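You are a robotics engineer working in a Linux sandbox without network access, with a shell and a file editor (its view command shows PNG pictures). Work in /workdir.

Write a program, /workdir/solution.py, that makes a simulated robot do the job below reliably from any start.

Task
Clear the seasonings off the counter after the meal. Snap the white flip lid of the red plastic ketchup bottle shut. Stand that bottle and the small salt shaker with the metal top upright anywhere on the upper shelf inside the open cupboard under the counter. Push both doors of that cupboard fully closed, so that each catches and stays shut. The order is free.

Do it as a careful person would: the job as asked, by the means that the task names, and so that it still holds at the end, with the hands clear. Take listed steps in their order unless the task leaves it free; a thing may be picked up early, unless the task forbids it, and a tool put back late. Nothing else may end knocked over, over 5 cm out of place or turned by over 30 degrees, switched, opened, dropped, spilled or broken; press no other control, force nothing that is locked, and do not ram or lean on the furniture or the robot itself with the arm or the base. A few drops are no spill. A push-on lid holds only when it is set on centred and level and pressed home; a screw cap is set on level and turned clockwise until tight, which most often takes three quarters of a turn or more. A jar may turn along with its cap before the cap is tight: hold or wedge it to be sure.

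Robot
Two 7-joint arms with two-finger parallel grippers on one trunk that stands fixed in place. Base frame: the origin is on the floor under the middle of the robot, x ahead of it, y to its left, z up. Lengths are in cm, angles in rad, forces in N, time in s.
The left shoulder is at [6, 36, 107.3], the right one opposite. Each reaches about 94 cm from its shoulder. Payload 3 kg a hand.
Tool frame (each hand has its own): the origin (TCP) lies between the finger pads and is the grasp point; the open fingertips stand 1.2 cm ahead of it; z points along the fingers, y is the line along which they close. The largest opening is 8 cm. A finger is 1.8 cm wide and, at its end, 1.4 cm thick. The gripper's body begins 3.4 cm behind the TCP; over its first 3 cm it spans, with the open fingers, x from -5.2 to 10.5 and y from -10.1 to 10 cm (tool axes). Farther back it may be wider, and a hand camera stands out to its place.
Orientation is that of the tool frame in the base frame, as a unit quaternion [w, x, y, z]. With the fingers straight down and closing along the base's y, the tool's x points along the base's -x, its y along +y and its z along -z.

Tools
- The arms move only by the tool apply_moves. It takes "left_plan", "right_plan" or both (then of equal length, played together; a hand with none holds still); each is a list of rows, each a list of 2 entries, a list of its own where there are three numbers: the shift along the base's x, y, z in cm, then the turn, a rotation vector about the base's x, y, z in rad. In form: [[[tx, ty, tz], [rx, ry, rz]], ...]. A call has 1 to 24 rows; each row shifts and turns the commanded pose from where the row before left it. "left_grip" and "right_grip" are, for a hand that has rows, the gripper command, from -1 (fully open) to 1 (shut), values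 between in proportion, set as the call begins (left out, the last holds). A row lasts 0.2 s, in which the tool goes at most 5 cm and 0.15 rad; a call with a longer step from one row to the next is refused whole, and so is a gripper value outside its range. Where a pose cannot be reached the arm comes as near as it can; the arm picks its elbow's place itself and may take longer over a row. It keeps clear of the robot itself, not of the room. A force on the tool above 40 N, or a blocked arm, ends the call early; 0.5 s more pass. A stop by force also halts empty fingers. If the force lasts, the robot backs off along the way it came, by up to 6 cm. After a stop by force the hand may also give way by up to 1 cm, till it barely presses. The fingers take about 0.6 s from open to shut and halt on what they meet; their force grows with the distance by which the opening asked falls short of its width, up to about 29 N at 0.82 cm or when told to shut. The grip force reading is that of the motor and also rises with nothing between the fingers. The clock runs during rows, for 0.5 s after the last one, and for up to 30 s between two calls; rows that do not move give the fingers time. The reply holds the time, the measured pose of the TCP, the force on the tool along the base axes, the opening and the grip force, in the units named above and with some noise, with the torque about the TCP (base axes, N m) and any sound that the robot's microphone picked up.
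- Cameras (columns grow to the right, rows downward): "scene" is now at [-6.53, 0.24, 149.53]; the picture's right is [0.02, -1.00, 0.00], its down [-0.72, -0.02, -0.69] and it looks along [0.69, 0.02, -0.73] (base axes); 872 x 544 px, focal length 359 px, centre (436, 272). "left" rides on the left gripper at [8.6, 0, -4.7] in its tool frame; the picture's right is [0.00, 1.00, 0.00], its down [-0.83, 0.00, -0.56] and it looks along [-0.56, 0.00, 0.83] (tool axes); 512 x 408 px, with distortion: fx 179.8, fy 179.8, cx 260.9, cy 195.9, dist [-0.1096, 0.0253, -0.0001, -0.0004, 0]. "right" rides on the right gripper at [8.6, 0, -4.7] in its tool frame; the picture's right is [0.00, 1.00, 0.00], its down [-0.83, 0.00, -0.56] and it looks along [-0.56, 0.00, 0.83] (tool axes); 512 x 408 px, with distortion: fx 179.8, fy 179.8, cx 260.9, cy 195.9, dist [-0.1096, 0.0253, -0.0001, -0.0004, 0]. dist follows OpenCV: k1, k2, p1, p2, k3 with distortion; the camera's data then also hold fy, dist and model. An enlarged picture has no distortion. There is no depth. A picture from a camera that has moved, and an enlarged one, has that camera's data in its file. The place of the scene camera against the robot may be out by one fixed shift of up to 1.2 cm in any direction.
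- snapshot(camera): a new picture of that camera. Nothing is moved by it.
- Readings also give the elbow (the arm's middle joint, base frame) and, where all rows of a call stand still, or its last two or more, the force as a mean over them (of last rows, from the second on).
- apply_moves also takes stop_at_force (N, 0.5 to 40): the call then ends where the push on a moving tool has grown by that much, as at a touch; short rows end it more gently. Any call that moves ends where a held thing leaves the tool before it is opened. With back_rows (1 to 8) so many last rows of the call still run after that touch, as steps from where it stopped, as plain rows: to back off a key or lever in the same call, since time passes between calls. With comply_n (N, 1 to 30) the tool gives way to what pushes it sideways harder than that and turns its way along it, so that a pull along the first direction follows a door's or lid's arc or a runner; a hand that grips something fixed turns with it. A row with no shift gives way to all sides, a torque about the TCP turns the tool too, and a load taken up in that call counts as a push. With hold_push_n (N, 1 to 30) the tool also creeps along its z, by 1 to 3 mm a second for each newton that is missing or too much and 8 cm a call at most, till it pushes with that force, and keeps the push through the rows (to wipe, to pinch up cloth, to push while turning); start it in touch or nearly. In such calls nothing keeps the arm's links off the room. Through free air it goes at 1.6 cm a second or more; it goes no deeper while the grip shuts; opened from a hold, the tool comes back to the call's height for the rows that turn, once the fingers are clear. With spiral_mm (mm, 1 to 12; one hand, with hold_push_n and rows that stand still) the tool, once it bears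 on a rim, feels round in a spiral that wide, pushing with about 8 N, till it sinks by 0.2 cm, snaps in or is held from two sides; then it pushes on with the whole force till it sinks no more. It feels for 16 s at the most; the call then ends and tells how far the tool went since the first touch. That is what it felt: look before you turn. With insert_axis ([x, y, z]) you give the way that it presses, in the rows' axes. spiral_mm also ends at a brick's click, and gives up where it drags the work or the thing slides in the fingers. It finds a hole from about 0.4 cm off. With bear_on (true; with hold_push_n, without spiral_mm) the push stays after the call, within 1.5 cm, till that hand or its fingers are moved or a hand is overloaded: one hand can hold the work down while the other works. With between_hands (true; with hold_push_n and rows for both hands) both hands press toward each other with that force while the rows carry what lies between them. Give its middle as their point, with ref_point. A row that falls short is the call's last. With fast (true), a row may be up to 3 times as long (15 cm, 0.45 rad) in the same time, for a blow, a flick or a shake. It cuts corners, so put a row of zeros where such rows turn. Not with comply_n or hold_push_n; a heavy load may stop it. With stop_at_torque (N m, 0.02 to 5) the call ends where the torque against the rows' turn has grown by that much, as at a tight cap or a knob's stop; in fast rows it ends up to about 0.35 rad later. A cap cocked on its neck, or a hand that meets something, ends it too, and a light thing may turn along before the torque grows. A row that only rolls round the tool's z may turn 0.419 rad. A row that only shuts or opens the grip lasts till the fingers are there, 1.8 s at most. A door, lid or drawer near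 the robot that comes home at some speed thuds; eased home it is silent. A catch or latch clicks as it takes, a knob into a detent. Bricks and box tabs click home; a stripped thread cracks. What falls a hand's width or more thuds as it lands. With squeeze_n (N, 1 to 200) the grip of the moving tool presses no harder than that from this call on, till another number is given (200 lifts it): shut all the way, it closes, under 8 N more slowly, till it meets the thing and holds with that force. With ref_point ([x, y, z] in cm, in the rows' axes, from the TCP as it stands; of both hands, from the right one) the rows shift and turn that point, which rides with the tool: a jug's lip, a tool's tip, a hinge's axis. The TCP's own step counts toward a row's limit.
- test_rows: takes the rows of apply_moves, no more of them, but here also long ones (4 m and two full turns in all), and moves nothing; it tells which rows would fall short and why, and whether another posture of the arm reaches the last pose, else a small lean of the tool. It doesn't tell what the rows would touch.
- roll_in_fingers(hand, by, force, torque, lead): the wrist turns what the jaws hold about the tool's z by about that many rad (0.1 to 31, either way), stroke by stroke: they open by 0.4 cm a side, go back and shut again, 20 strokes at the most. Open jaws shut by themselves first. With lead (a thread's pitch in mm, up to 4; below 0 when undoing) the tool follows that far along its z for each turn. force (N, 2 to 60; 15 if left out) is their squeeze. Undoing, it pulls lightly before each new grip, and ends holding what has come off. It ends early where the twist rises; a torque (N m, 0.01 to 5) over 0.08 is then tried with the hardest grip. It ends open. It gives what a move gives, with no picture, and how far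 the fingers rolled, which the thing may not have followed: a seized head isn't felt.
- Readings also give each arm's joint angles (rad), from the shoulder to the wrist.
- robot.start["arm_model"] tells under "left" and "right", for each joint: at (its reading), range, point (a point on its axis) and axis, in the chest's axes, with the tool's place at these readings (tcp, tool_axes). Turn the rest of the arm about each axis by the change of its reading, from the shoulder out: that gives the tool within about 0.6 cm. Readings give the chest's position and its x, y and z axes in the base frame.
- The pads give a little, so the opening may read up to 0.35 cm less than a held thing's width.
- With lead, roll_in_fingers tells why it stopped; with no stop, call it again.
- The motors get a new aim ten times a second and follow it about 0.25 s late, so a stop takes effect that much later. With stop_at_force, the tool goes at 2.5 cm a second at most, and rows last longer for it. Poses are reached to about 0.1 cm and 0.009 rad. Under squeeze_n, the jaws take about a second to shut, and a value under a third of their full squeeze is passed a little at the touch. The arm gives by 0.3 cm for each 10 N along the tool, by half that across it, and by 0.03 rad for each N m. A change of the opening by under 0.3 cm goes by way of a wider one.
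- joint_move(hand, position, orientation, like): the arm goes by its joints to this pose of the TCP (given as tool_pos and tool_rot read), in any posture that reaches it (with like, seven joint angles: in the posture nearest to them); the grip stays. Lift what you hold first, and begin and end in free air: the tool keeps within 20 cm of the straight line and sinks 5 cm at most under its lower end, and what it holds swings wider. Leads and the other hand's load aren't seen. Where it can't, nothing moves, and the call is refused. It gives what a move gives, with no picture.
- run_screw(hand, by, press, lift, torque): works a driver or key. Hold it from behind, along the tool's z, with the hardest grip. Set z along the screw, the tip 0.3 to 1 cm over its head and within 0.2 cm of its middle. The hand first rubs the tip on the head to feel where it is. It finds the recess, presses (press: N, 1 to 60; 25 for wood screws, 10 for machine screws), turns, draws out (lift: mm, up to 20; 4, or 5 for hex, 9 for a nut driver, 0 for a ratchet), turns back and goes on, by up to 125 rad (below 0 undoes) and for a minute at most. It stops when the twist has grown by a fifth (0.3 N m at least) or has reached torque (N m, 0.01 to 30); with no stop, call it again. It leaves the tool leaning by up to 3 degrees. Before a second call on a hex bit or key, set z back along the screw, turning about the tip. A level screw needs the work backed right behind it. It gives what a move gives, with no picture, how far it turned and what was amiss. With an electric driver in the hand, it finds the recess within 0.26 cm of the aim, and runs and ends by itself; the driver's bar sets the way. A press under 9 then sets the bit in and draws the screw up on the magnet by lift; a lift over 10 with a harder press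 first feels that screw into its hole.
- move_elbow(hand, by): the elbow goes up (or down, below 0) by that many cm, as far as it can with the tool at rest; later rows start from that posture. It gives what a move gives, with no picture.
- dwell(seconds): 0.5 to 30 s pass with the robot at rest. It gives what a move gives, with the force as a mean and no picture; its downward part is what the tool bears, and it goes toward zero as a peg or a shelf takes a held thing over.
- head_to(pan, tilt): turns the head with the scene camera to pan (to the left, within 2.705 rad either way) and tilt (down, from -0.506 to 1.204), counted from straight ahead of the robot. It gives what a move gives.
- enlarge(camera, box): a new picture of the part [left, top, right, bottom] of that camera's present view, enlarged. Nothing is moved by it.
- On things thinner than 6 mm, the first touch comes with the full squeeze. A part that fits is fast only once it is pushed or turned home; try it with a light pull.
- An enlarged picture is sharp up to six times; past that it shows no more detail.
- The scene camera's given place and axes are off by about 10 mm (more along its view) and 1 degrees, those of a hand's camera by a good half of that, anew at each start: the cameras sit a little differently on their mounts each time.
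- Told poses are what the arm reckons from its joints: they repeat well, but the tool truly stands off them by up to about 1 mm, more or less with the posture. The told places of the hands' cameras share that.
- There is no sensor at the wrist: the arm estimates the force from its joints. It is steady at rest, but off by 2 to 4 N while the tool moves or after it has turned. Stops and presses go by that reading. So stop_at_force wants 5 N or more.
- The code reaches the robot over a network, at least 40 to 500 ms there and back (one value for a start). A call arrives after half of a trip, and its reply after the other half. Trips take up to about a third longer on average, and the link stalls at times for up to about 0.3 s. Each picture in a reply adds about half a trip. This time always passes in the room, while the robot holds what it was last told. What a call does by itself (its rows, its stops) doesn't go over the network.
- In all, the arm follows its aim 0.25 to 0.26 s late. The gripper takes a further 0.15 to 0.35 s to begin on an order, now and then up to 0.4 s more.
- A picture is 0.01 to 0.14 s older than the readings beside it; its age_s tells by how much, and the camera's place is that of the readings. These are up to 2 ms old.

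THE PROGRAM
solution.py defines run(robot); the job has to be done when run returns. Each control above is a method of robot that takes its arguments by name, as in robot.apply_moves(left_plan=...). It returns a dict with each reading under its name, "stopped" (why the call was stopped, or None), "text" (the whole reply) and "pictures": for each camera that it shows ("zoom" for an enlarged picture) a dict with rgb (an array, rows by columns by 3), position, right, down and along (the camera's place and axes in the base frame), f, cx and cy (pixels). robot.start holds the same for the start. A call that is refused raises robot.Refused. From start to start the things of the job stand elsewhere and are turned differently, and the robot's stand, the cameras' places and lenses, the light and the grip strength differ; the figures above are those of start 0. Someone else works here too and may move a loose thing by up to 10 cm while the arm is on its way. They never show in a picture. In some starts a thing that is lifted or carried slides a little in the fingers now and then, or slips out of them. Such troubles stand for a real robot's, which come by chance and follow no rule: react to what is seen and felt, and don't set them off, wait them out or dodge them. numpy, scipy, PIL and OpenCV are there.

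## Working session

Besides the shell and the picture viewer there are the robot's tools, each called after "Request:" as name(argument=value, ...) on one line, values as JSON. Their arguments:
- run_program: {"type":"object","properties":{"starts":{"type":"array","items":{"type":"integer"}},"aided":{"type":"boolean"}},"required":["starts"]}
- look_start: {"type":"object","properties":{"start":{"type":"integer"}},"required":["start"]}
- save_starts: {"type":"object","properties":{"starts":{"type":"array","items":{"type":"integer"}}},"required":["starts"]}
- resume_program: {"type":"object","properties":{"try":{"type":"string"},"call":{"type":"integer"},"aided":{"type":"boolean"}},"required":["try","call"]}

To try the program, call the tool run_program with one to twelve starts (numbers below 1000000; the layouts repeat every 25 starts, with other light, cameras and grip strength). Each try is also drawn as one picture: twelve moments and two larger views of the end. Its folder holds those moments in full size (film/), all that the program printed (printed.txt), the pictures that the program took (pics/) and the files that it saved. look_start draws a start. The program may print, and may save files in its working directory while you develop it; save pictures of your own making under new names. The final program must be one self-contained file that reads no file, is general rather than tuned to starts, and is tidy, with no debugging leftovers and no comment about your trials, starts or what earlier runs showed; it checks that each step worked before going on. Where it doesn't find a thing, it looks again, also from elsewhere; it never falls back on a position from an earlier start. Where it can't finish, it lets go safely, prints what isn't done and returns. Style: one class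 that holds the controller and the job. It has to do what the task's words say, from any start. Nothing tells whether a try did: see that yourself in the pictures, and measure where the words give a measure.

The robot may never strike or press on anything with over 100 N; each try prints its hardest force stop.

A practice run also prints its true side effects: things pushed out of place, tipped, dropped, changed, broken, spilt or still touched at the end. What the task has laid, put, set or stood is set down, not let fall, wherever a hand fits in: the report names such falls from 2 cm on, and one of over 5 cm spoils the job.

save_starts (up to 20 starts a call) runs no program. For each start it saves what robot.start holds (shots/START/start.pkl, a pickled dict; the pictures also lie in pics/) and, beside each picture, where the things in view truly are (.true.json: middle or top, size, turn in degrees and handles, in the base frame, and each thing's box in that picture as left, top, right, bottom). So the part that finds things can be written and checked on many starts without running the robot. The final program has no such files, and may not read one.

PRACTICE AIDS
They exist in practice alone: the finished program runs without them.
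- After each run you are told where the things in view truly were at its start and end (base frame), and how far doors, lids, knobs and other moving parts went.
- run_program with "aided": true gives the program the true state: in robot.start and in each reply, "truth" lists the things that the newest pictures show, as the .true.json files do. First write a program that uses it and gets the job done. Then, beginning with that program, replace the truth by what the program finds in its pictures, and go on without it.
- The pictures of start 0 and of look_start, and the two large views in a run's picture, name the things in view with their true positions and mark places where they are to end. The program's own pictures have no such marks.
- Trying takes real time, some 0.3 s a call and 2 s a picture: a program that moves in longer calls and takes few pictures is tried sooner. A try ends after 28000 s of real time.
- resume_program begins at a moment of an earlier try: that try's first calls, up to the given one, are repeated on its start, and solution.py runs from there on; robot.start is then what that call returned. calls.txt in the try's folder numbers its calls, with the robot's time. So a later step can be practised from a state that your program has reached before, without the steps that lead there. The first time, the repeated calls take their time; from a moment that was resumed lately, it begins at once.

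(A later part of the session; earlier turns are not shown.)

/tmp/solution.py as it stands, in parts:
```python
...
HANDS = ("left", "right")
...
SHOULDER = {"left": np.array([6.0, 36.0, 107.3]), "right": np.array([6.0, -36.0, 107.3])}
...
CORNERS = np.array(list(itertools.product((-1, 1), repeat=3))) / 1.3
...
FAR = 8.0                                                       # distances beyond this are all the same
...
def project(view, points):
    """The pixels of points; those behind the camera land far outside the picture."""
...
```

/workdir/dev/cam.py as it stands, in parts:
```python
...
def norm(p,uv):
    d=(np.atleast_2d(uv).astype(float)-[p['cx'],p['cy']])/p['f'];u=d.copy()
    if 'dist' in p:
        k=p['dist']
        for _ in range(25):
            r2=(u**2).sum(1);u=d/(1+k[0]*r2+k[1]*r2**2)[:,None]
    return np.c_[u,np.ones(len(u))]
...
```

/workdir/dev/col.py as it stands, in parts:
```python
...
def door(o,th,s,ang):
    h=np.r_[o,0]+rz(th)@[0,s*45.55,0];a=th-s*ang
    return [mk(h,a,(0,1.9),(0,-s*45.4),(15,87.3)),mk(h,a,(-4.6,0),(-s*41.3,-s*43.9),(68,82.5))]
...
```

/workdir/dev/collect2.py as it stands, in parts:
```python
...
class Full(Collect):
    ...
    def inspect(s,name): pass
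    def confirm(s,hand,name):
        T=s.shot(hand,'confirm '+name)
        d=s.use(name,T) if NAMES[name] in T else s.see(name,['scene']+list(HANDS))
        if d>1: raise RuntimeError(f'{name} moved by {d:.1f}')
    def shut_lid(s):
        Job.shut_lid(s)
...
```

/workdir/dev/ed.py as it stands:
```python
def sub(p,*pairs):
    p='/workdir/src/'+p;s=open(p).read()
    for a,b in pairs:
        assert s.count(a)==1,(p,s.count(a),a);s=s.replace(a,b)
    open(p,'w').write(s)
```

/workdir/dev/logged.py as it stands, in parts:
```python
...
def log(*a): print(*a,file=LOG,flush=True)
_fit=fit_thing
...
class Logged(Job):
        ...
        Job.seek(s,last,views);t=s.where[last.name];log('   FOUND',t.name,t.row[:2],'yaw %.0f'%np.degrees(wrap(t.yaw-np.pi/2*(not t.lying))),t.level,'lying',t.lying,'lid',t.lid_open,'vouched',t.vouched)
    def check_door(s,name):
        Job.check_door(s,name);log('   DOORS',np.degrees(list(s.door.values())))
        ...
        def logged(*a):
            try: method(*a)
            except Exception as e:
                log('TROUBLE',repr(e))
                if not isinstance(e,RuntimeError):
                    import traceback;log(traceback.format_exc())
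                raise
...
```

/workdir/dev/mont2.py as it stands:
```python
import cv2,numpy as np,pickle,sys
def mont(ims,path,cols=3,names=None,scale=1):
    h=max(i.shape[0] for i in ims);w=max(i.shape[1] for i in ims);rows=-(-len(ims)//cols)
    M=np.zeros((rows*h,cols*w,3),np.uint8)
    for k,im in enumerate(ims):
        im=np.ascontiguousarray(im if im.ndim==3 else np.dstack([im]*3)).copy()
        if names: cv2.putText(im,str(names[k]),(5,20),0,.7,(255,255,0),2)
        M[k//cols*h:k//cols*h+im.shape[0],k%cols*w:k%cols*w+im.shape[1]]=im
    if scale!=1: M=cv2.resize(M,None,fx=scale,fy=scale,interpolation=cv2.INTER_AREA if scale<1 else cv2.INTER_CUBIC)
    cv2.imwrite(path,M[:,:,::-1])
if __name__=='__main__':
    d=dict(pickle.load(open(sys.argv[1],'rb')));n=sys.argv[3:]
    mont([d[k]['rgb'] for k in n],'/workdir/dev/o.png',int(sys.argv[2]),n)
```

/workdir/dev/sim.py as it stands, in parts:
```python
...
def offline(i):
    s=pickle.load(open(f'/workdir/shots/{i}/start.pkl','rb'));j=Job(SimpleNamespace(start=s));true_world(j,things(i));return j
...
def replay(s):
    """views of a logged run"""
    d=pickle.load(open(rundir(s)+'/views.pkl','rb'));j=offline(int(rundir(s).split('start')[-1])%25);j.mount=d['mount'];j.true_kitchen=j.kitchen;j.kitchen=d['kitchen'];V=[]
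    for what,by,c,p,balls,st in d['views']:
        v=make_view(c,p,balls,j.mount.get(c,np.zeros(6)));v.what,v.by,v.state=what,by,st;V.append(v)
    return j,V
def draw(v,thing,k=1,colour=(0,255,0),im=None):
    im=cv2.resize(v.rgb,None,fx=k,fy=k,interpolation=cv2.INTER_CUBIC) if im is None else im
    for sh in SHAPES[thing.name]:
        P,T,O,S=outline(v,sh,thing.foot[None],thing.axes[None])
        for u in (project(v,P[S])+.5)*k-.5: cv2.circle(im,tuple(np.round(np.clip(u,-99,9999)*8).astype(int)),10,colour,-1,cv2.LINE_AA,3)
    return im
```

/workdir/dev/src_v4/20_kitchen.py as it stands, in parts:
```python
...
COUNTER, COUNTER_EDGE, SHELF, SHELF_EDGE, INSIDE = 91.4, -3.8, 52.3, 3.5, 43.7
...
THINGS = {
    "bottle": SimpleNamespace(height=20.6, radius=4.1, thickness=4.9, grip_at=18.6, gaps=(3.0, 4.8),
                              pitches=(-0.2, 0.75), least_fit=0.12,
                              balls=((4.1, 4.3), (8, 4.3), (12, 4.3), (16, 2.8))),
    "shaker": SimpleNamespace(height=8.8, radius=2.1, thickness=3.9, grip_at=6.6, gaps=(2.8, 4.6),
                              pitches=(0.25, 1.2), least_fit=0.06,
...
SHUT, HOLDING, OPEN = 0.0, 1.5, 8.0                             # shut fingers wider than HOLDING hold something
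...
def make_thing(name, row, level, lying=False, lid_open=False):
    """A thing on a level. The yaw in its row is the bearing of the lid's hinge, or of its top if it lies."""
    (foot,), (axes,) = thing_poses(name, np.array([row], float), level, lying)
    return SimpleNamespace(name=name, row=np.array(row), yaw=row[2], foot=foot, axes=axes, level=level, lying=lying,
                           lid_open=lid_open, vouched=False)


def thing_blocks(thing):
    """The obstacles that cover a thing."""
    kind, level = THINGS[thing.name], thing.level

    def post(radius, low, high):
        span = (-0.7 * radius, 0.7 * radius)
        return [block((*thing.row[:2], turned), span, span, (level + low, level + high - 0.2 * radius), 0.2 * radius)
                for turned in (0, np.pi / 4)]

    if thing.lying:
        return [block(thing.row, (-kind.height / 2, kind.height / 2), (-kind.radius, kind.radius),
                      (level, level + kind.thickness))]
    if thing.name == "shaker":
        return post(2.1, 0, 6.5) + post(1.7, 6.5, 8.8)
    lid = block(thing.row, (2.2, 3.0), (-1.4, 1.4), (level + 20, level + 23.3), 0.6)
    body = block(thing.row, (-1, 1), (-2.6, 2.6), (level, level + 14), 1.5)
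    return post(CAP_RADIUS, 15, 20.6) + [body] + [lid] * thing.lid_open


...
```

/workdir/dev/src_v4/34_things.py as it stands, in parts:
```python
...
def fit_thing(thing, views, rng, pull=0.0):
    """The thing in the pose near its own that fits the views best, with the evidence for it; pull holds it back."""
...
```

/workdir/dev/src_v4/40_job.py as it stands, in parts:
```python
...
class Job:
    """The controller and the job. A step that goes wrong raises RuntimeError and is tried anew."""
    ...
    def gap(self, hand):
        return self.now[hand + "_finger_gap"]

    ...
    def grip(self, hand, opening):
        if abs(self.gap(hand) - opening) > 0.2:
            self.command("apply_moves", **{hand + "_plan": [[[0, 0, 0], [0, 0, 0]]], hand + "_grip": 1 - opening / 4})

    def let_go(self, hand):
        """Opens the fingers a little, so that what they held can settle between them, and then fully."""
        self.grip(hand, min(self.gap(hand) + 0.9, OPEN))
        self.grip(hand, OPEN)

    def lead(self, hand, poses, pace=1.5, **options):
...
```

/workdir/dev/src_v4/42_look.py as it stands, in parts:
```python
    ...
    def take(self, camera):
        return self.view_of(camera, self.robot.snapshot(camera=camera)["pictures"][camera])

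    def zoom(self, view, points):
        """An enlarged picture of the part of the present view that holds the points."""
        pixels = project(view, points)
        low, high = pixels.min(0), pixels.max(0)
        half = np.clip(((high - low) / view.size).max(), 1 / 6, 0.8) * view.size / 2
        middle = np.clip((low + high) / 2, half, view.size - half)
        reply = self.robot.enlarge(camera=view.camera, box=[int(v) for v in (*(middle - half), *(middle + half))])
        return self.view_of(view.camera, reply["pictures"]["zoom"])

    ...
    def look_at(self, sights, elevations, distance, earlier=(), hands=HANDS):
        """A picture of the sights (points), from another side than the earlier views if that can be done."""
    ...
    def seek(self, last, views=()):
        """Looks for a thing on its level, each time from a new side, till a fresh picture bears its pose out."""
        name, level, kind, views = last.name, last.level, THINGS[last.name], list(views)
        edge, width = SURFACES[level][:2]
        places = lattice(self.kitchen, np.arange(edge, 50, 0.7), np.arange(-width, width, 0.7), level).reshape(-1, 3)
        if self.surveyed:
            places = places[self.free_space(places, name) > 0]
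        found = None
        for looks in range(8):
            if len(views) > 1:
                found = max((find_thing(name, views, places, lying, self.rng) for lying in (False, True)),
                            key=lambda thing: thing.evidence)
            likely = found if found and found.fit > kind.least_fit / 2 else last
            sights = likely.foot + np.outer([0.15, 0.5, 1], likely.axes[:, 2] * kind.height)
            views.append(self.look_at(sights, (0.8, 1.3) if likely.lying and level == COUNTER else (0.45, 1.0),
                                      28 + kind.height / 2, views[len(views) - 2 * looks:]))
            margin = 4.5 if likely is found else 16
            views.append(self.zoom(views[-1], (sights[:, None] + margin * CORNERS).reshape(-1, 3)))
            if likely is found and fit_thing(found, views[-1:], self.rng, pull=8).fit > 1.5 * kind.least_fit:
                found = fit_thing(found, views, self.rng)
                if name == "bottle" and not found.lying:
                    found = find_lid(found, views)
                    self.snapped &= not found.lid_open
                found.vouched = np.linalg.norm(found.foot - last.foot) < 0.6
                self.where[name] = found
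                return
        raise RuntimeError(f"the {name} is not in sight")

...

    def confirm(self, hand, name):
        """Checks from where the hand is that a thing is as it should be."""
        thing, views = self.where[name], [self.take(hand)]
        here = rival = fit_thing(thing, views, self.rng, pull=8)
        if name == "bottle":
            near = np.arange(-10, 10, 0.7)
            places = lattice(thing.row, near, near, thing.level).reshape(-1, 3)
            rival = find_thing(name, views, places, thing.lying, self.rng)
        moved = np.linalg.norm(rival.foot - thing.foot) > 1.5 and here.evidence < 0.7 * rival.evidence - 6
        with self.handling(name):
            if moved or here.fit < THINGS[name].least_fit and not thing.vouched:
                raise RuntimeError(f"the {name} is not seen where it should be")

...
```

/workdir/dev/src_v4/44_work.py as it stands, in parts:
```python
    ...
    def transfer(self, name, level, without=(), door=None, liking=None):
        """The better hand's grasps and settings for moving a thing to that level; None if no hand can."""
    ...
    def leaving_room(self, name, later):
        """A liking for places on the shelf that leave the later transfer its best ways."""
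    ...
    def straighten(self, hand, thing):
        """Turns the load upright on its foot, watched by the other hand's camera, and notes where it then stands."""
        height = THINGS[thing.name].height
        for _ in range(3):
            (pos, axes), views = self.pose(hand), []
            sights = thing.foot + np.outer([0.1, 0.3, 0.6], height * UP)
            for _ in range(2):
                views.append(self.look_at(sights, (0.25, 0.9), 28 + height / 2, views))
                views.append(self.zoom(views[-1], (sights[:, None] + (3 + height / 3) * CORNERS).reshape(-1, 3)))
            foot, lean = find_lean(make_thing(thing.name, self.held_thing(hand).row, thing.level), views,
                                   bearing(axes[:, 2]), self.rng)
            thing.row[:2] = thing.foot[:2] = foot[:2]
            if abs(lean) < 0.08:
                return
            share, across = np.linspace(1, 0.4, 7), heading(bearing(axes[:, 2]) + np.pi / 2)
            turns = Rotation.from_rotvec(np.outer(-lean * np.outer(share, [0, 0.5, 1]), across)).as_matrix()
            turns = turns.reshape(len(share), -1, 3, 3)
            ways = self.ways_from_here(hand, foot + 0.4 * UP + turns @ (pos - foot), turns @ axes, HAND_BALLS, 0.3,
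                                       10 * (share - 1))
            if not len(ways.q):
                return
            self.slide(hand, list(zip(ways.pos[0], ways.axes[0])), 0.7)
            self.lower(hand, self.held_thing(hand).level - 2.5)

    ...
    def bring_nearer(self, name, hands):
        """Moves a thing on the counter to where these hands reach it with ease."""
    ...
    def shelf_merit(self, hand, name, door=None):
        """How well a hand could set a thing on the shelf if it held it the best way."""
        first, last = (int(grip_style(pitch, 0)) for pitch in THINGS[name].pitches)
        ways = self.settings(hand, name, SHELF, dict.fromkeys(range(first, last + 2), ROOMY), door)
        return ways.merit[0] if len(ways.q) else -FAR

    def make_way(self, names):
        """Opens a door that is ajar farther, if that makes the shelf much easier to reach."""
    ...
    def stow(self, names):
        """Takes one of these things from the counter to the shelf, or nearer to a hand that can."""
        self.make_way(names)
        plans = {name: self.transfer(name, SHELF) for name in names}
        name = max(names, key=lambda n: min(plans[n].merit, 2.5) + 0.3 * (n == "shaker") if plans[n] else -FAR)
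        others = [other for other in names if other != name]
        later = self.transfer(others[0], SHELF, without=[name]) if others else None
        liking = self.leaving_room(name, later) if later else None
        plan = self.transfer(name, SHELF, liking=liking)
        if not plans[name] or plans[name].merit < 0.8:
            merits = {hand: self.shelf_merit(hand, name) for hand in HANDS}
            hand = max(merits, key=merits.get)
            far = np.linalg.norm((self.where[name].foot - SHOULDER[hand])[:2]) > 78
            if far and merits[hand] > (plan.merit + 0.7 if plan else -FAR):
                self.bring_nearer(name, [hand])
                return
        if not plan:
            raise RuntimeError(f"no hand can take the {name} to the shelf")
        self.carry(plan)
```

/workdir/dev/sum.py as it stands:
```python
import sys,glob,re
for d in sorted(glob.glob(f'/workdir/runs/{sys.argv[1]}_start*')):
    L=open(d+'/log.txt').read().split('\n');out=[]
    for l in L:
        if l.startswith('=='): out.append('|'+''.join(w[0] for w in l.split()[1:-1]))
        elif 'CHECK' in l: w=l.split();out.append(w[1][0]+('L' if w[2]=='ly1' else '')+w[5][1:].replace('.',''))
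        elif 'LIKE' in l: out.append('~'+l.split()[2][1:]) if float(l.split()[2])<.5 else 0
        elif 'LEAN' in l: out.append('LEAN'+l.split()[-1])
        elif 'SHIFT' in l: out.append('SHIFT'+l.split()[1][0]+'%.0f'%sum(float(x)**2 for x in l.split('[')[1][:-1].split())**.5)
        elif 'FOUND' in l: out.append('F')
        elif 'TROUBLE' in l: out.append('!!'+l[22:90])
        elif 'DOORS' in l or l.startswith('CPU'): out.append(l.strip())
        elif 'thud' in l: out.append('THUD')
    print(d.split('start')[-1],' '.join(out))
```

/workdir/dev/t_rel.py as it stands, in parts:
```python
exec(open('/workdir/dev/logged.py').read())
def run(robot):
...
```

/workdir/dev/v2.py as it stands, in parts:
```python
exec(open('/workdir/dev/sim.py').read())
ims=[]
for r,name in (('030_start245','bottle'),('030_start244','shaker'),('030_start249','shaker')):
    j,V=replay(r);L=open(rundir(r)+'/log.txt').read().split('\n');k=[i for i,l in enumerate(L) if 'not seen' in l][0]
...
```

View /workdir/dev/m.png

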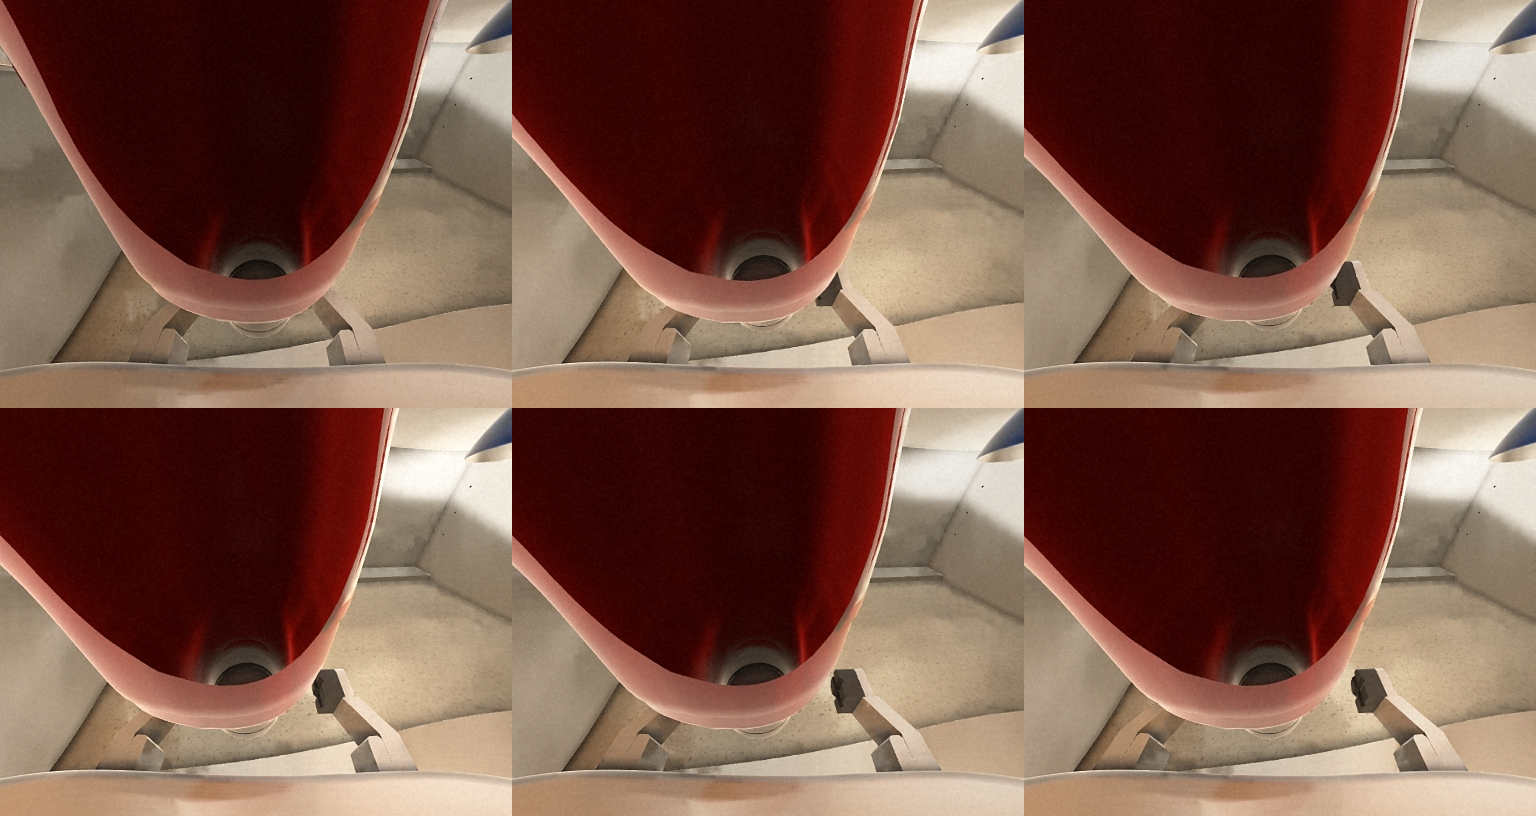

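```bash
cd /workdir; python dev/sum.py 030; for s in 244 249; do grep -n -E "==|CHECK|FIND|FOUND|TROUBLE|PIC.*(seek|confirm)" runs/030_start$s/log.txt | tail -48 | cut -c1-170; echo; done
```

```text
116 |lotk b40 F s23 F |stls b36 |ptbatsots s12 ~.42 ~.36 s20 |ptbots b44 ~.49 ~.49 b44 |strd |stld |ctlh |ctrh CPU 42
209 |lotk b49 F s19 F |stls b17 |ptbatsots s15 ~.44 ~.39 s13 |ptbots b33 b36 |strd |stld |ctlh |ctrh CPU 43
211 |lotk b34 F s20 F |stls b30 |ptbatsots s18 s11 |ptbots b26 b30 |strd |stld |ctlh |ctrh CPU 50
212 |lotk b32 F s24 F |stls b30 |ptbatsots s12 ~.20 !!the shaker slid in the fingers') |ptsd LEAN1.3 s12 |ptbatsots s12 ~.10 !!the shaker slid in the fingers') |ptsd s007 !!the shaker is not seen where it should be') |ftsa s006 s19 F |ptbatsots s11 ~.45 ~.43 ~.40 LEAN-3.3 s12 |ptbots b41 b39 |strd |stld |ctlh |ctrh CPU 75
214 |lotk b36 F s19 F |stls b40 |ptbatsots s10 ~.36 ~.49 s11 |ptbots b42 b39 |strd |stld |ctlh |ctrh CPU 52
239 |lotk b42 F s19 F |stls b35 |ptbatsots s12 ~.33 ~.49 s12 |ptbots b31 ~.42 ~.41 ~.44 LEAN19.2 LEAN-1.8 b39 |strd |stld |ctlh |ctrh CPU 58
240 |lotk b46 F s24 F |stls b35 |ptbatsots s14 s14 |ptbots b39 ~.42 b33 |ptbots b25 ~.49 b34 |strd |stld |ctlh |ctrh CPU 62
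244 |lotk b44 F s20 F |stls b42 |ptbatsots b42 b37 |ptsots !!no hand can take the shaker to the shelf') |ptsots !!no hand can take the shaker to the shelf') |ptsots !!no hand can take the shaker to the shelf') |ptsots !!no hand can take the shaker to the shelf') |ptsots s23 ~.46 ~.47 ~.47 s21 |ptsots s13 s05 !!the shaker is not seen where it should be') |ftsa sL006 sL05 s03 !!no hand can bring its camera into place') |ftsa sL007 s21 F |strd |stld |ctlh |ctrh CPU 92
245 |lotk b47 F s22 F |stls b34 |ptbatsots s16 ~.48 s16 |ptbots b41 ~.38 b008 !!the bottle is not seen where it should be') |ftba b31 F |strd |stld |ctlh |ctrh CPU 52
246 |lotk b44 F s23 F |stls b28 |ptbatsots s10 ~.41 s17 |ptbots b35 b36 |strd |stld |ctlh |ctrh CPU 55
247 |lotk b37 F s19 F |stls b28 |ptbatsots s19 s14 |ptbots b30 b34 |strd |stld |ctlh |ctrh CPU 44
249 |lotk b43 F s23 F |stls b39 |ptbatsots s17 s04 !!the shaker is not seen where it should be') |ftsa sL010 sL004 s16 F |ptbots b42 ~.00 ~.00 ~.00 ~.00 ~.00 ~.00 b38 |strd |stld |ctlh |ctrh CPU 65
126:TROUBLE RuntimeError('no hand can take the shaker to the shelf')
127:== put the shaker on the shelf 42
128:TROUBLE RuntimeError('no hand can take the shaker to the shelf')
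129:== put the shaker on the shelf 43
130:TROUBLE RuntimeError('no hand can take the shaker to the shelf')
131:== put the shaker on the shelf 45
141:   PIC 29 left confirm
142:   CHECK shaker ly0 z91 fit 0.23 ev 16 d [ 0.06 -0.06  0.  ]
167:   PIC 37 left confirm
168:   CHECK shaker ly0 z91 fit 0.21 ev 14 d [ 0.08 -0.29  0.  ]
169:== put the shaker on the shelf 50
181:   PIC 38 right confirm
182:   CHECK shaker ly0 z91 fit 0.13 ev 9 d [ 0.01 -0.08 -0.  ]
216:   PIC 47 right confirm
217:   CHECK shaker ly0 z52 fit 0.05 ev 4 d [-0.12 -0.14  0.  ]
218:TROUBLE RuntimeError('the shaker is not seen where it should be')
219:== find the shaker again 61
223:   PIC 49 right seek
224:   FIND shaker ly0 n2 fit 0.03 ev 4 at [89.   -5.99  0.  ]
225:   FIND shaker ly1 n2 fit 0.15 ev 22 at [107.74 -15.     1.41]
229:   PIC 51 right seek
230:   CHECK shaker ly1 z52 fit -0.06 ev -4 d [ 0.23  0.09 -0.08]
231:   FIND shaker ly0 n4 fit 0.05 ev 9 at [79.65 -7.46  0.  ]
232:   FIND shaker ly1 n4 fit 0.03 ev 10 at [106.66 -15.65   4.73]
235:   PIC 53 right seek
236:   CHECK shaker ly1 z52 fit 0.05 ev 4 d [0.19 0.5  0.07]
237:   FIND shaker ly0 n6 fit 0.04 ev 10 at [79.75 -7.52  0.  ]
238:   FIND shaker ly1 n6 fit 0.02 ev 8 at [107.09 -14.52   5.24]
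242:   PIC 55 right seek
243:   CHECK shaker ly0 z52 fit 0.03 ev 3 d [-0.23  0.23  0.  ]
244:   FIND shaker ly0 n8 fit 0.08 ev 18 at [73.9  0.7  0. ]
245:   FIND shaker ly1 n8 fit 0.06 ev 27 at [117.22   9.8    2.25]
246:TROUBLE RuntimeError('no hand can bring its camera into place')
247:== find the shaker again 79
250:   PIC 57 right seek
251:   FIND shaker ly0 n2 fit 0.15 ev 23 at [74.01  1.05  0.  ]
252:   FIND shaker ly1 n2 fit 0.19 ev 29 at [86.78 -2.2   5.32]
257:   PIC 59 right seek
258:   CHECK shaker ly1 z52 fit -0.07 ev -5 d [ 0.05  0.15 -0.05]
259:   FIND shaker ly0 n4 fit 0.12 ev 27 at [74.07  1.1   0.  ]
260:   FIND shaker ly1 n4 fit 0.09 ev 19 at [106.34  13.85   3.93]
266:   PIC 61 right seek
267:   CHECK shaker ly0 z52 fit 0.21 ev 16 d [ 0.17 -0.25  0.  ]
268:   FOUND shaker [74.03  0.91] yaw -90 52.3 lying False lid False vouched True
269:== shut the right door 86
292:== shut the left door 88
307:== clear the left hand 92
308:== clear the right hand 92

32:   FIND bottle ly1 n6 fit 0.09 ev 34 at [111.77  53.27   0.14]
35:   PIC 10 right seek
36:   CHECK bottle ly0 z91 fit 0.43 ev 36 d [-0.21 -0.15  0.01]
37:   FOUND bottle [80.1  21.15] yaw 127 91.4 lying False lid True vouched False
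38:   FIND shaker ly0 n6 fit 0.11 ev 48 at [ 83.11 -31.68   0.  ]
39:   FIND shaker ly1 n6 fit 0.04 ev 20 at [80.51 20.59  0.04]
43:   PIC 12 right seek
44:   CHECK shaker ly0 z91 fit 0.23 ev 19 d [ 0.44 -0.17  0.  ]
45:   FOUND shaker [ 83.19 -31.74] yaw -90 91.4 lying False lid False vouched False
58:== snap the lid shut 25
65:   PIC 16 left confirm
66:   CHECK bottle ly0 z91 fit 0.39 ev 32 d [0.1  0.09 0.  ]
67:   FIND bottle ly0 n1 fit 0.39 ev 32 at [80.24 21.25  0.69]
72:== put the bottle and the shaker on the shelf 26
77:   PIC 17 right confirm
78:   CHECK shaker ly0 z91 fit 0.17 ev 12 d [ 0.15 -0.14  0.  ]
114:   PIC 27 right confirm
115:   CHECK shaker ly0 z52 fit 0.04 ev 3 d [ 0.06 -0.17  0.  ]
116:TROUBLE RuntimeError('the shaker is not seen where it should be')
117:== find the shaker again 33
121:   PIC 29 right seek
122:   FIND shaker ly0 n2 fit 0.05 ev 7 at [ 96.99 -44.36   0.  ]
123:   FIND shaker ly1 n2 fit 0.15 ev 23 at [121.55 -36.36   1.37]
130:   PIC 31 right seek
131:   CHECK shaker ly1 z52 fit -0.10 ev -6 d [-0.01 -0.02  0.03]
132:   FIND shaker ly0 n4 fit 0.02 ev 1 at [84.77 -7.58  0.  ]
133:   FIND shaker ly1 n4 fit 0.06 ev 14 at [ 96.1  -46.59   0.92]
141:   PIC 33 right seek
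142:   CHECK shaker ly1 z52 fit -0.04 ev -3 d [-0.01  0.19 -0.02]
143:   FIND shaker ly0 n6 fit 0.03 ev 6 at [ 84.07 -38.24   0.  ]
144:   FIND shaker ly1 n6 fit 0.02 ev 7 at [120.88 -36.17   1.54]
150:   PIC 35 right seek
151:   FIND shaker ly0 n8 fit 0.03 ev 13 at [ 83.96 -38.38   0.  ]
152:   FIND shaker ly1 n8 fit 0.03 ev 12 at [ 79.25 -48.74   3.3 ]
157:   PIC 37 right seek
158:   CHECK shaker ly0 z52 fit 0.16 ev 13 d [-0.01  0.02  0.  ]
159:   FOUND shaker [ 83.96 -38.36] yaw -90 52.3 lying False lid False vouched True
160:== put the bottle on the shelf 52
165:   PIC 38 right confirm
166:   CHECK bottle ly0 z91 fit 0.42 ev 19 d [-0.2  -0.24  0.07]
167:   FIND bottle ly0 n1 fit 0.40 ev 19 at [79.81 20.68  0.66]
211:   PIC 47 right confirm
212:   CHECK bottle ly0 z52 fit 0.38 ev 17 d [-0.33  0.08  0.02]
213:   FIND bottle ly0 n1 fit 0.38 ev 17 at [ 85.33 -28.36  -0.65]
214:== shut the right door 59
237:== shut the left door 63
249:== clear the left hand 65
250:== clear the right hand 65
```

```bash
cd /workdir; export OMP_NUM_THREADS=1 OPENBLAS_NUM_THREADS=1; cat > dev/k1.py <<'EOF'
exec(open('/workdir/dev/sim.py').read())
rng=np.random.default_rng(0);ims=[]
for run,xy,first,last in (('030_start244',(74.03,.91),47,62),('030_start249',(83.96,-38.36),27,38)):
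    j,V=replay(run);t=make_thing('shaker',[*xy,0],SHELF)
    for n in range(first,last):
        v=V[n];f=fit_thing(t,[v],rng,pull=8);print(run,n,v.by,'f %.0f'%v.f,'dist %.0f'%np.linalg.norm(v.pos-t.foot),'fit %.2f ev %.0f'%(f.fit,f.evidence))
        if v.by=='seek' or v.by=='confirm': ims.append(draw(v,t))
cv2.imwrite('dev/m.png',np.vstack([np.hstack([cv2.resize(i,(384,306)) for i in (ims+[ims[0]*0]*4)[k:k+4]]) for k in range(0,len(ims),4)])[...,::-1])
EOF
python dev/k1.py
```

```text
030_start244 47 confirm f 180 dist 22 fit 0.05 ev 4
030_start244 48 look_at f 180 dist 36 fit 0.07 ev 5
030_start244 49 seek f 261 dist 36 fit 0.12 ev 8
030_start244 50 look_at f 180 dist 47 fit -0.01 ev -0
030_start244 51 seek f 1026 dist 47 fit 0.00 ev 0
030_start244 52 look_at f 180 dist 38 fit 0.07 ev 2
030_start244 53 seek f 822 dist 38 fit 0.00 ev 0
030_start244 54 look_at f 180 dist 39 fit 0.11 ev 8
030_start244 55 seek f 955 dist 39 fit 0.02 ev 1
030_start244 56 look_at f 180 dist 36 fit 0.13 ev 10
030_start244 57 seek f 260 dist 36 fit 0.17 ev 13
030_start244 58 look_at f 180 dist 39 fit 0.07 ev 6
030_start244 59 seek f 949 dist 39 fit 0.00 ev 0
030_start244 60 look_at f 180 dist 35 fit 0.07 ev 5
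030_start244 61 seek f 851 dist 35 fit 0.21 ev 16
030_start249 27 confirm f 180 dist 20 fit 0.04 ev 3
030_start249 28 look_at f 180 dist 35 fit 0.00 ev 0
030_start249 29 seek f 215 dist 35 fit 0.02 ev 1
030_start249 30 look_at f 180 dist 42 fit 0.00 ev 0
030_start249 31 seek f 1018 dist 42 fit 0.00 ev 0
030_start249 32 look_at f 180 dist 29 fit 0.07 ev 5
030_start249 33 seek f 986 dist 29 fit 0.00 ev 0
030_start249 34 look_at f 180 dist 33 fit 0.09 ev 7
030_start249 35 seek f 243 dist 33 fit 0.12 ev 9
030_start249 36 look_at f 180 dist 33 fit 0.06 ev 5
030_start249 37 seek f 620 dist 33 fit 0.16 ev 13
```

View /workdir/dev/m.png

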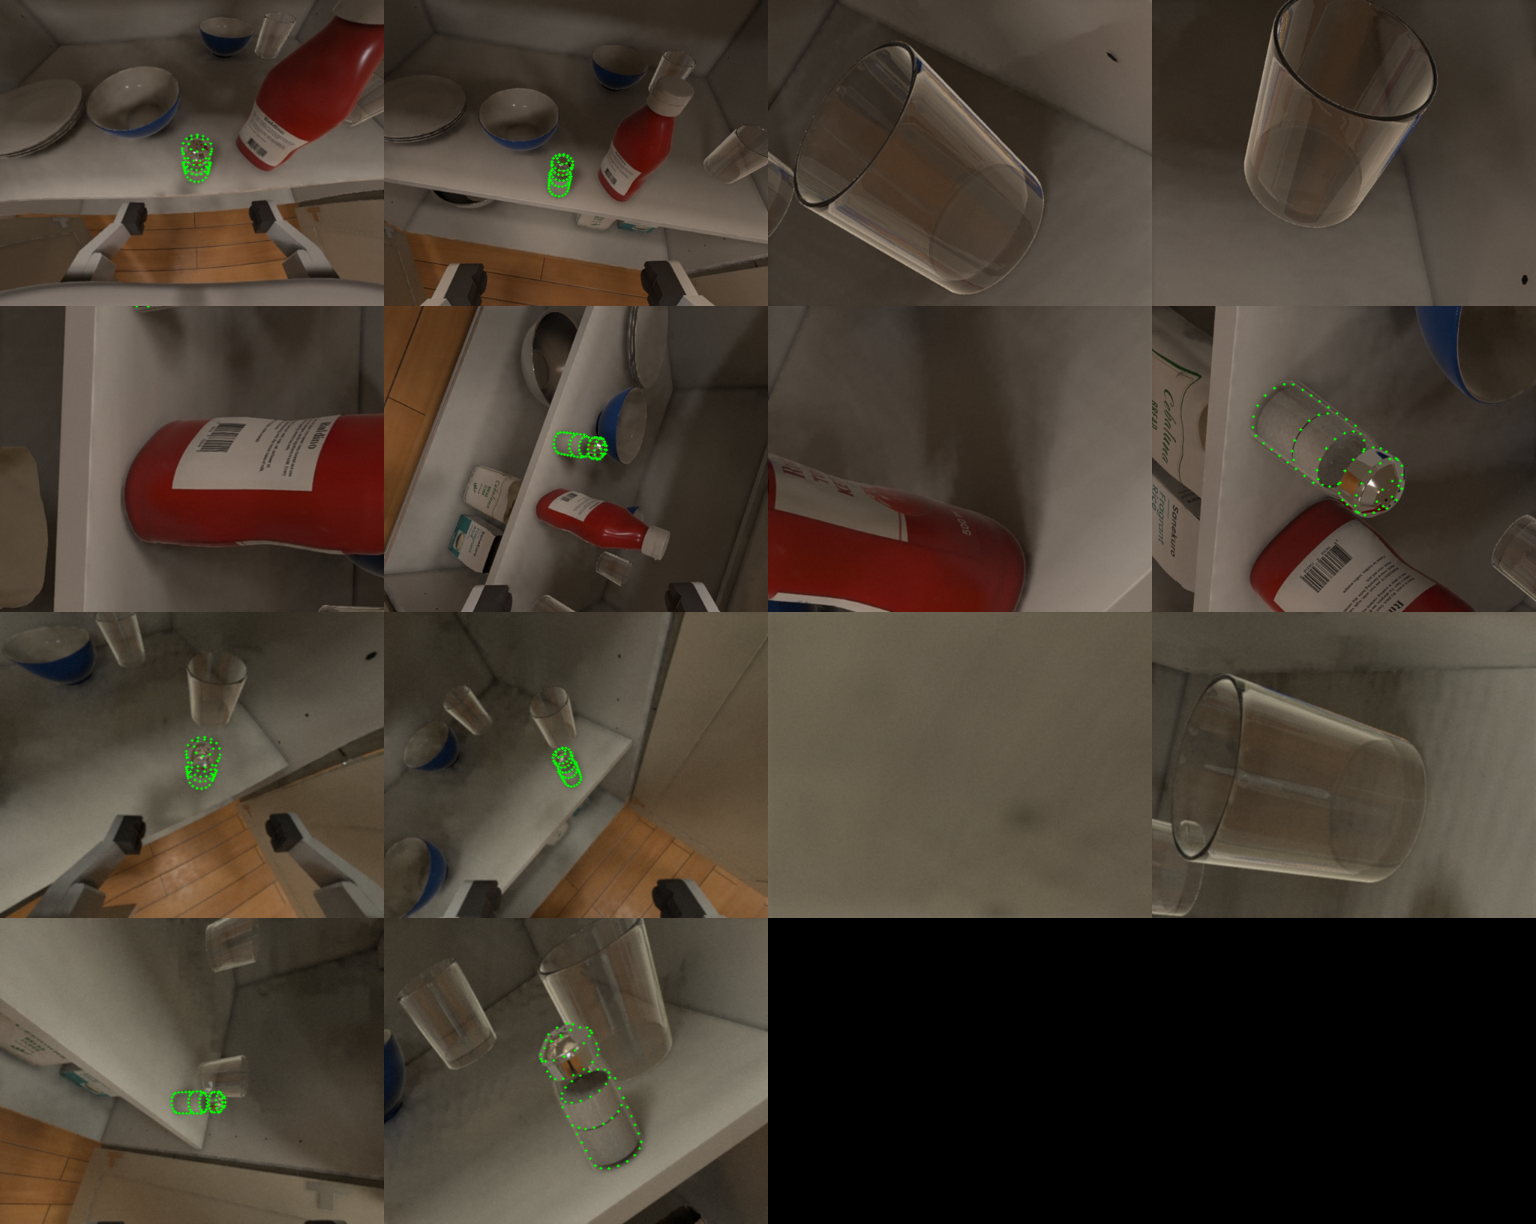

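```bash
cd /workdir; export OMP_NUM_THREADS=1 OPENBLAS_NUM_THREADS=1; nproc; cat > dev/k2.py <<'EOF'
exec(open('/workdir/dev/sim.py').read())
from multiprocessing import Pool
def one(i):
    j=offline(i);j.where['bottle'].lid_open=False;out=f'{i:2d} doors {np.degrees(list(j.door.values())).round()} '
    class Sw(Exception): pass
    def sw(n,g): j.door[n]=g
    j.swing_door=sw;j.make_way(list(THINGS));out+=f'-> {np.degrees(list(j.door.values())).round()} '
    for n in THINGS:
        p=j.transfer(n,SHELF);q=j.transfer(n,SHELF,without=list(THINGS))
        out+=f"| {n[0]} {p.hand[0]+'%5.1f'%p.merit if p else '  None'} {q.hand[0]+'%5.1f'%q.merit if q else '  None'} "+' '.join('%s:%4.1f@%3.0f'%(h[0],j.shelf_merit(h,n),np.linalg.norm((j.where[n].foot-SHOULDER[h])[:2])) for h in HANDS)+' '
    return out
with Pool(6) as p:
    for o in p.imap(one,range(25)): print(o,flush=True)
EOF
timeout 550 python dev/k2.py
```

```text
1
 0 doors [20. 90.] -> [20. 90.] | b r  3.7 r  3.7 l: 3.3@ 80 r: 3.8@ 86 | s l  3.1 l  3.1 l: 3.2@ 66 r: 3.4@ 95 
 1 doors [20. 90.] -> [46. 90.] | b l  2.7 l  3.3 l: 3.4@ 69 r: 3.7@ 97 | s l  2.3 l  3.6 l: 3.6@ 78 r: 1.2@ 98 
 2 doors [20. 90.] -> [20. 90.] | b r  3.7 r  3.7 l:-8.0@ 94 r: 4.0@ 78 | s r  3.9 r  3.9 l:-8.0@ 90 r: 3.6@ 68 
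 3 doors [20. 90.] -> [20. 90.] | b l  4.0 l  4.0 l: 4.0@ 84 r: 4.0@ 95 | s   None l  3.7 l: 3.5@ 92 r: 3.7@107 
 4 doors [20. 90.] -> [46. 90.] | b l  3.3 l  3.2 l: 3.3@ 81 r:-8.0@116 | s l  3.4 l  3.5 l: 3.3@ 71 r:-8.0@106 
 5 doors [20. 90.] -> [20. 90.] | b r  4.0 r  4.0 l:-8.0@ 67 r: 4.0@ 65 | s r  3.9 r  3.9 l:-8.0@ 89 r: 3.6@ 79 
 6 doors [20. 90.] -> [20. 90.] | b r  3.7 r  3.7 l: 3.3@ 82 r: 4.0@ 90 | s l  3.3 l  3.3 l: 3.4@ 79 r: 4.0@ 98 
 7 doors [20. 90.] -> [20. 90.] | b r  4.0 r  4.0 l:-8.0@125 r: 4.0@ 81 | s r  4.0 r  4.0 l:-8.0@125 r: 4.0@ 71 
 8 doors [20. 90.] -> [20. 90.] | b r  4.0 r  4.0 l:-8.0@ 81 r: 4.0@ 83 | s r  3.8 r  3.8 l:-8.0@107 r: 3.8@ 86 
 9 doors [20. 90.] -> [20. 90.] | b l  3.8 l  4.0 l: 4.0@ 70 r:-8.0@117 | s l  4.0 l  4.0 l: 4.0@ 69 r:-8.0@126 
10 doors [20. 90.] -> [20. 90.] | b r  4.0 l  4.0 l: 4.0@ 68 r: 4.0@ 78 | s l  3.8 l  3.7 l: 3.6@ 62 r: 3.6@ 81 
11 doors [20. 90.] -> [54. 90.] | b l  2.3 l  2.9 l: 3.3@ 75 r:-8.0@107 | s l  2.2 l  2.4 l: 2.4@ 56 r:-8.0@ 83 
12 doors [20. 90.] -> [20. 90.] | b l  4.0 l  4.0 l: 4.0@ 87 r: 2.2@104 | s l  3.9 l  3.9 l: 4.0@ 74 r: 0.8@ 97 
13 doors [20. 90.] -> [20. 90.] | b l  3.3 l  3.3 l: 3.3@ 73 r: 3.8@106 | s l  3.0 l  3.1 l: 3.2@ 86 r: 3.4@106 
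14 doors [20. 90.] -> [46. 90.] | b l  2.6 l  3.1 l: 2.7@ 72 r: 3.7@103 | s l  3.6 l  3.6 l: 3.6@ 89 r: 2.0@ 87 
15 doors [20. 90.] -> [54. 90.] | b l  2.5 l  2.1 l: 2.1@ 88 r: 4.0@ 95 | s r  3.8 r  3.9 l: 0.6@101 r: 3.8@ 61 
16 doors [20. 90.] -> [20. 90.] | b l  4.0 l  4.0 l: 4.0@ 63 r:-8.0@128 | s l  4.0 l  4.0 l: 4.0@ 63 r:-8.0@132 
17 doors [20. 90.] -> [46. 90.] | b l  3.2 l  3.4 l: 3.9@ 44 r: 0.2@ 96 | s l  3.8 l  3.8 l: 3.7@ 73 r:-8.0@105 
18 doors [20. 90.] -> [20. 90.] | b l  4.0 l  4.0 l: 4.0@ 48 r:-8.0@104 | s l  3.9 l  4.0 l: 3.9@ 63 r:-8.0@101 
19 doors [20. 90.] -> [20. 90.] | b r  3.7 r  3.7 l:-8.0@ 58 r: 3.6@ 82 | s   None   None l:-8.0@ 88 r: 1.8@ 94 
20 doors [20. 90.] -> [20. 90.] | b r  3.5 r  3.6 l:-8.0@ 94 r: 4.0@ 90 | s r  3.8 r  3.8 l:-8.0@ 84 r: 3.7@ 74 
21 doors [20. 90.] -> [20. 90.] | b l  4.0 l  4.0 l: 4.0@ 72 r: 3.0@ 86 | s l  4.0 l  4.0 l: 4.0@ 67 r: 1.0@ 74 
22 doors [20. 90.] -> [20. 90.] | b l  4.0 l  4.0 l: 4.0@ 68 r:-8.0@124 | s l  4.0 l  4.0 l: 4.0@ 70 r:-8.0@118 
23 doors [20. 90.] -> [20. 90.] | b r  4.0 r  4.0 l:-8.0@ 83 r: 4.0@ 84 | s r  3.4 r  3.4 l:-8.0@ 85 r: 3.4@ 56 
24 doors [20. 90.] -> [20. 90.] | b r  3.5 r  3.5 l:-8.0@ 75 r: 3.8@ 93 | s r  3.4 r  3.4 l:-8.0@103 r: 3.4@ 77 
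```

```bash
cd /workdir; cat > /tmp/e.py <<'EOF'
import sys; sys.path.insert(0,'/workdir/dev')
from ed import sub
sub('40_job.py',
('''        """Opens the fingers a little, so that what they held can settle between them, and then fully."""
        self.grip(hand, min(self.gap(hand) + 0.9, OPEN))
        self.grip(hand, OPEN)
''','''        """Opens the fingers bit by bit, so that what they held can settle between them, and then fully."""
        for _ in range(3):
            self.grip(hand, min(self.gap(hand) + 0.75, OPEN))
        self.grip(hand, OPEN)
'''))
sub('42_look.py',
('''    def zoom(self, view, points):
        """An enlarged picture of the part of the present view that holds the points."""
        pixels = project(view, points)
''','''    def zoom(self, view, sights, margin):
        """An enlarged picture of the part of the present view that holds the sights (points) and a margin."""
        pixels = project(view, (sights[:, None] + margin * CORNERS).reshape(-1, 3))
'''),
('''            sights = likely.foot + np.outer([0.15, 0.5, 1], likely.axes[:, 2] * kind.height)
            views.append(self.look_at(sights, (0.8, 1.3) if likely.lying and level == COUNTER else (0.45, 1.0),
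                                      28 + kind.height / 2, views[len(views) - 2 * looks:]))
            margin = 4.5 if likely is found else 16
            views.append(self.zoom(views[-1], (sights[:, None] + margin * CORNERS).reshape(-1, 3)))
''','''            views.append(self.look_at(spine(likely), (0.8, 1.3) if likely.lying and level == COUNTER else (0.45, 1.0),
                                      28 + kind.height / 2, views[len(views) - 2 * looks:]))
            views.append(self.zoom(views[-1], spine(likely), 4.5 if likely is found else 16))
'''),
('''        thing, views = self.where[name], [self.take(hand)]
        here = rival = fit_thing(thing, views, self.rng, pull=8)
''','''        thing, least, views = self.where[name], THINGS[name].least_fit, [self.take(hand)]
        here = rival = fit_thing(thing, views, self.rng, pull=8)
        seen = (thing.vouched or here.fit > least
                or fit_thing(thing, [self.zoom(views[0], spine(thing), 4.5)], self.rng, pull=8).fit > 1.5 * least)
'''),
('''            if moved or here.fit < THINGS[name].least_fit and not thing.vouched:
''','''            if moved or not seen:
'''))
sub('20_kitchen.py',
('''def thing_blocks(thing):
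''','''def spine(thing):
    """Points along a thing's axis from its foot to its top."""
    return thing.foot + np.outer([0.15, 0.5, 1], thing.axes[:, 2] * THINGS[thing.name].height)


def thing_blocks(thing):
'''))
sub('44_work.py',
('''                views.append(self.zoom(views[-1], (sights[:, None] + (3 + height / 3) * CORNERS).reshape(-1, 3)))
''','''                views.append(self.zoom(views[-1], sights, 3 + height / 3))
'''),
('''        self.make_way(names)
        plans = {name''','''        self.make_way(names)
        for name in names:
            plan = self.transfer(name, SHELF, without=names)
            merit = plan.merit if plan else -FAR
            for hand in HANDS:
                far = np.linalg.norm((self.where[name].foot - SHOULDER[hand])[:2]) > 78
                if merit < 0.8 and far and self.shelf_merit(hand, name) > merit + 0.7:
                    self.bring_nearer(name, [hand])
                    return
        plans = {name'''),
('''        liking = self.leaving_room(name, later) if later else None
        plan = self.transfer(name, SHELF, liking=liking)
        if not plans[name] or plans[name].merit < 0.8:
            merits = {hand: self.shelf_merit(hand, name) for hand in HANDS}
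            hand = max(merits, key=merits.get)
            far = np.linalg.norm((self.where[name].foot - SHOULDER[hand])[:2]) > 78
            if far and merits[hand] > (plan.merit + 0.7 if plan else -FAR):
                self.bring_nearer(name, [hand])
                return
''','''        plan = self.transfer(name, SHELF, liking=self.leaving_room(name, later)) if later else plans[name]
'''))
EOF
python /tmp/e.py; grep -n "zoom(" src/*.py dev/*.py | cut -c1-160; echo "exec(open('/workdir/dev/logged.py').read())" > solution.py; cat src/*.py > /tmp/s.py; python -m pyflakes /tmp/s.py 2>&1 | head; awk 'length>120' /tmp/s.py; python - <<'EOF'
import re
s=open('/workdir/dev/logged.py').read()
if 'def confirm' not in s:
    s=s.replace("    def check_door(s,name):","""    def confirm(s,hand,name):
        if name=='shaker':
            t=s.where[name];f=_fit(t,[s.zoom(s.take(hand),spine(t),4.5)],np.random.default_rng(1),8);log('   ZOOMFIT %.2f'%f.fit)
        Job.confirm(s,hand,name)
    def check_door(s,name):""")
    open('/workdir/dev/logged.py','w').write(s)
s=open('/workdir/dev/sum.py').read()
if 'ZOOMFIT' not in s:
    s=s.replace("        elif 'LEAN' in l","        elif 'ZOOMFIT' in l: out.append('z'+l.split()[-1][-2:]+('-' if '-' in l else ''))\n        elif 'LEAN' in l");open('/workdir/dev/sum.py','w').write(s)
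EOF
```

```text
src/42_look.py:12:    def zoom(self, view, sights, margin):
src/42_look.py:111:            views.append(self.zoom(views[-1], spine(likely), 4.5 if likely is found else 16))
src/42_look.py:142:                or fit_thing(thing, [self.zoom(views[0], spine(thing), 4.5)], self.rng, pull=8).fit > 1.5 * least)
src/44_work.py:350:                views.append(self.zoom(views[-1], sights, 3 + height / 3))
dev/exp.py:47:    def zoom(s,name,p,size=40):
python3.13: No module named pyflakes
```

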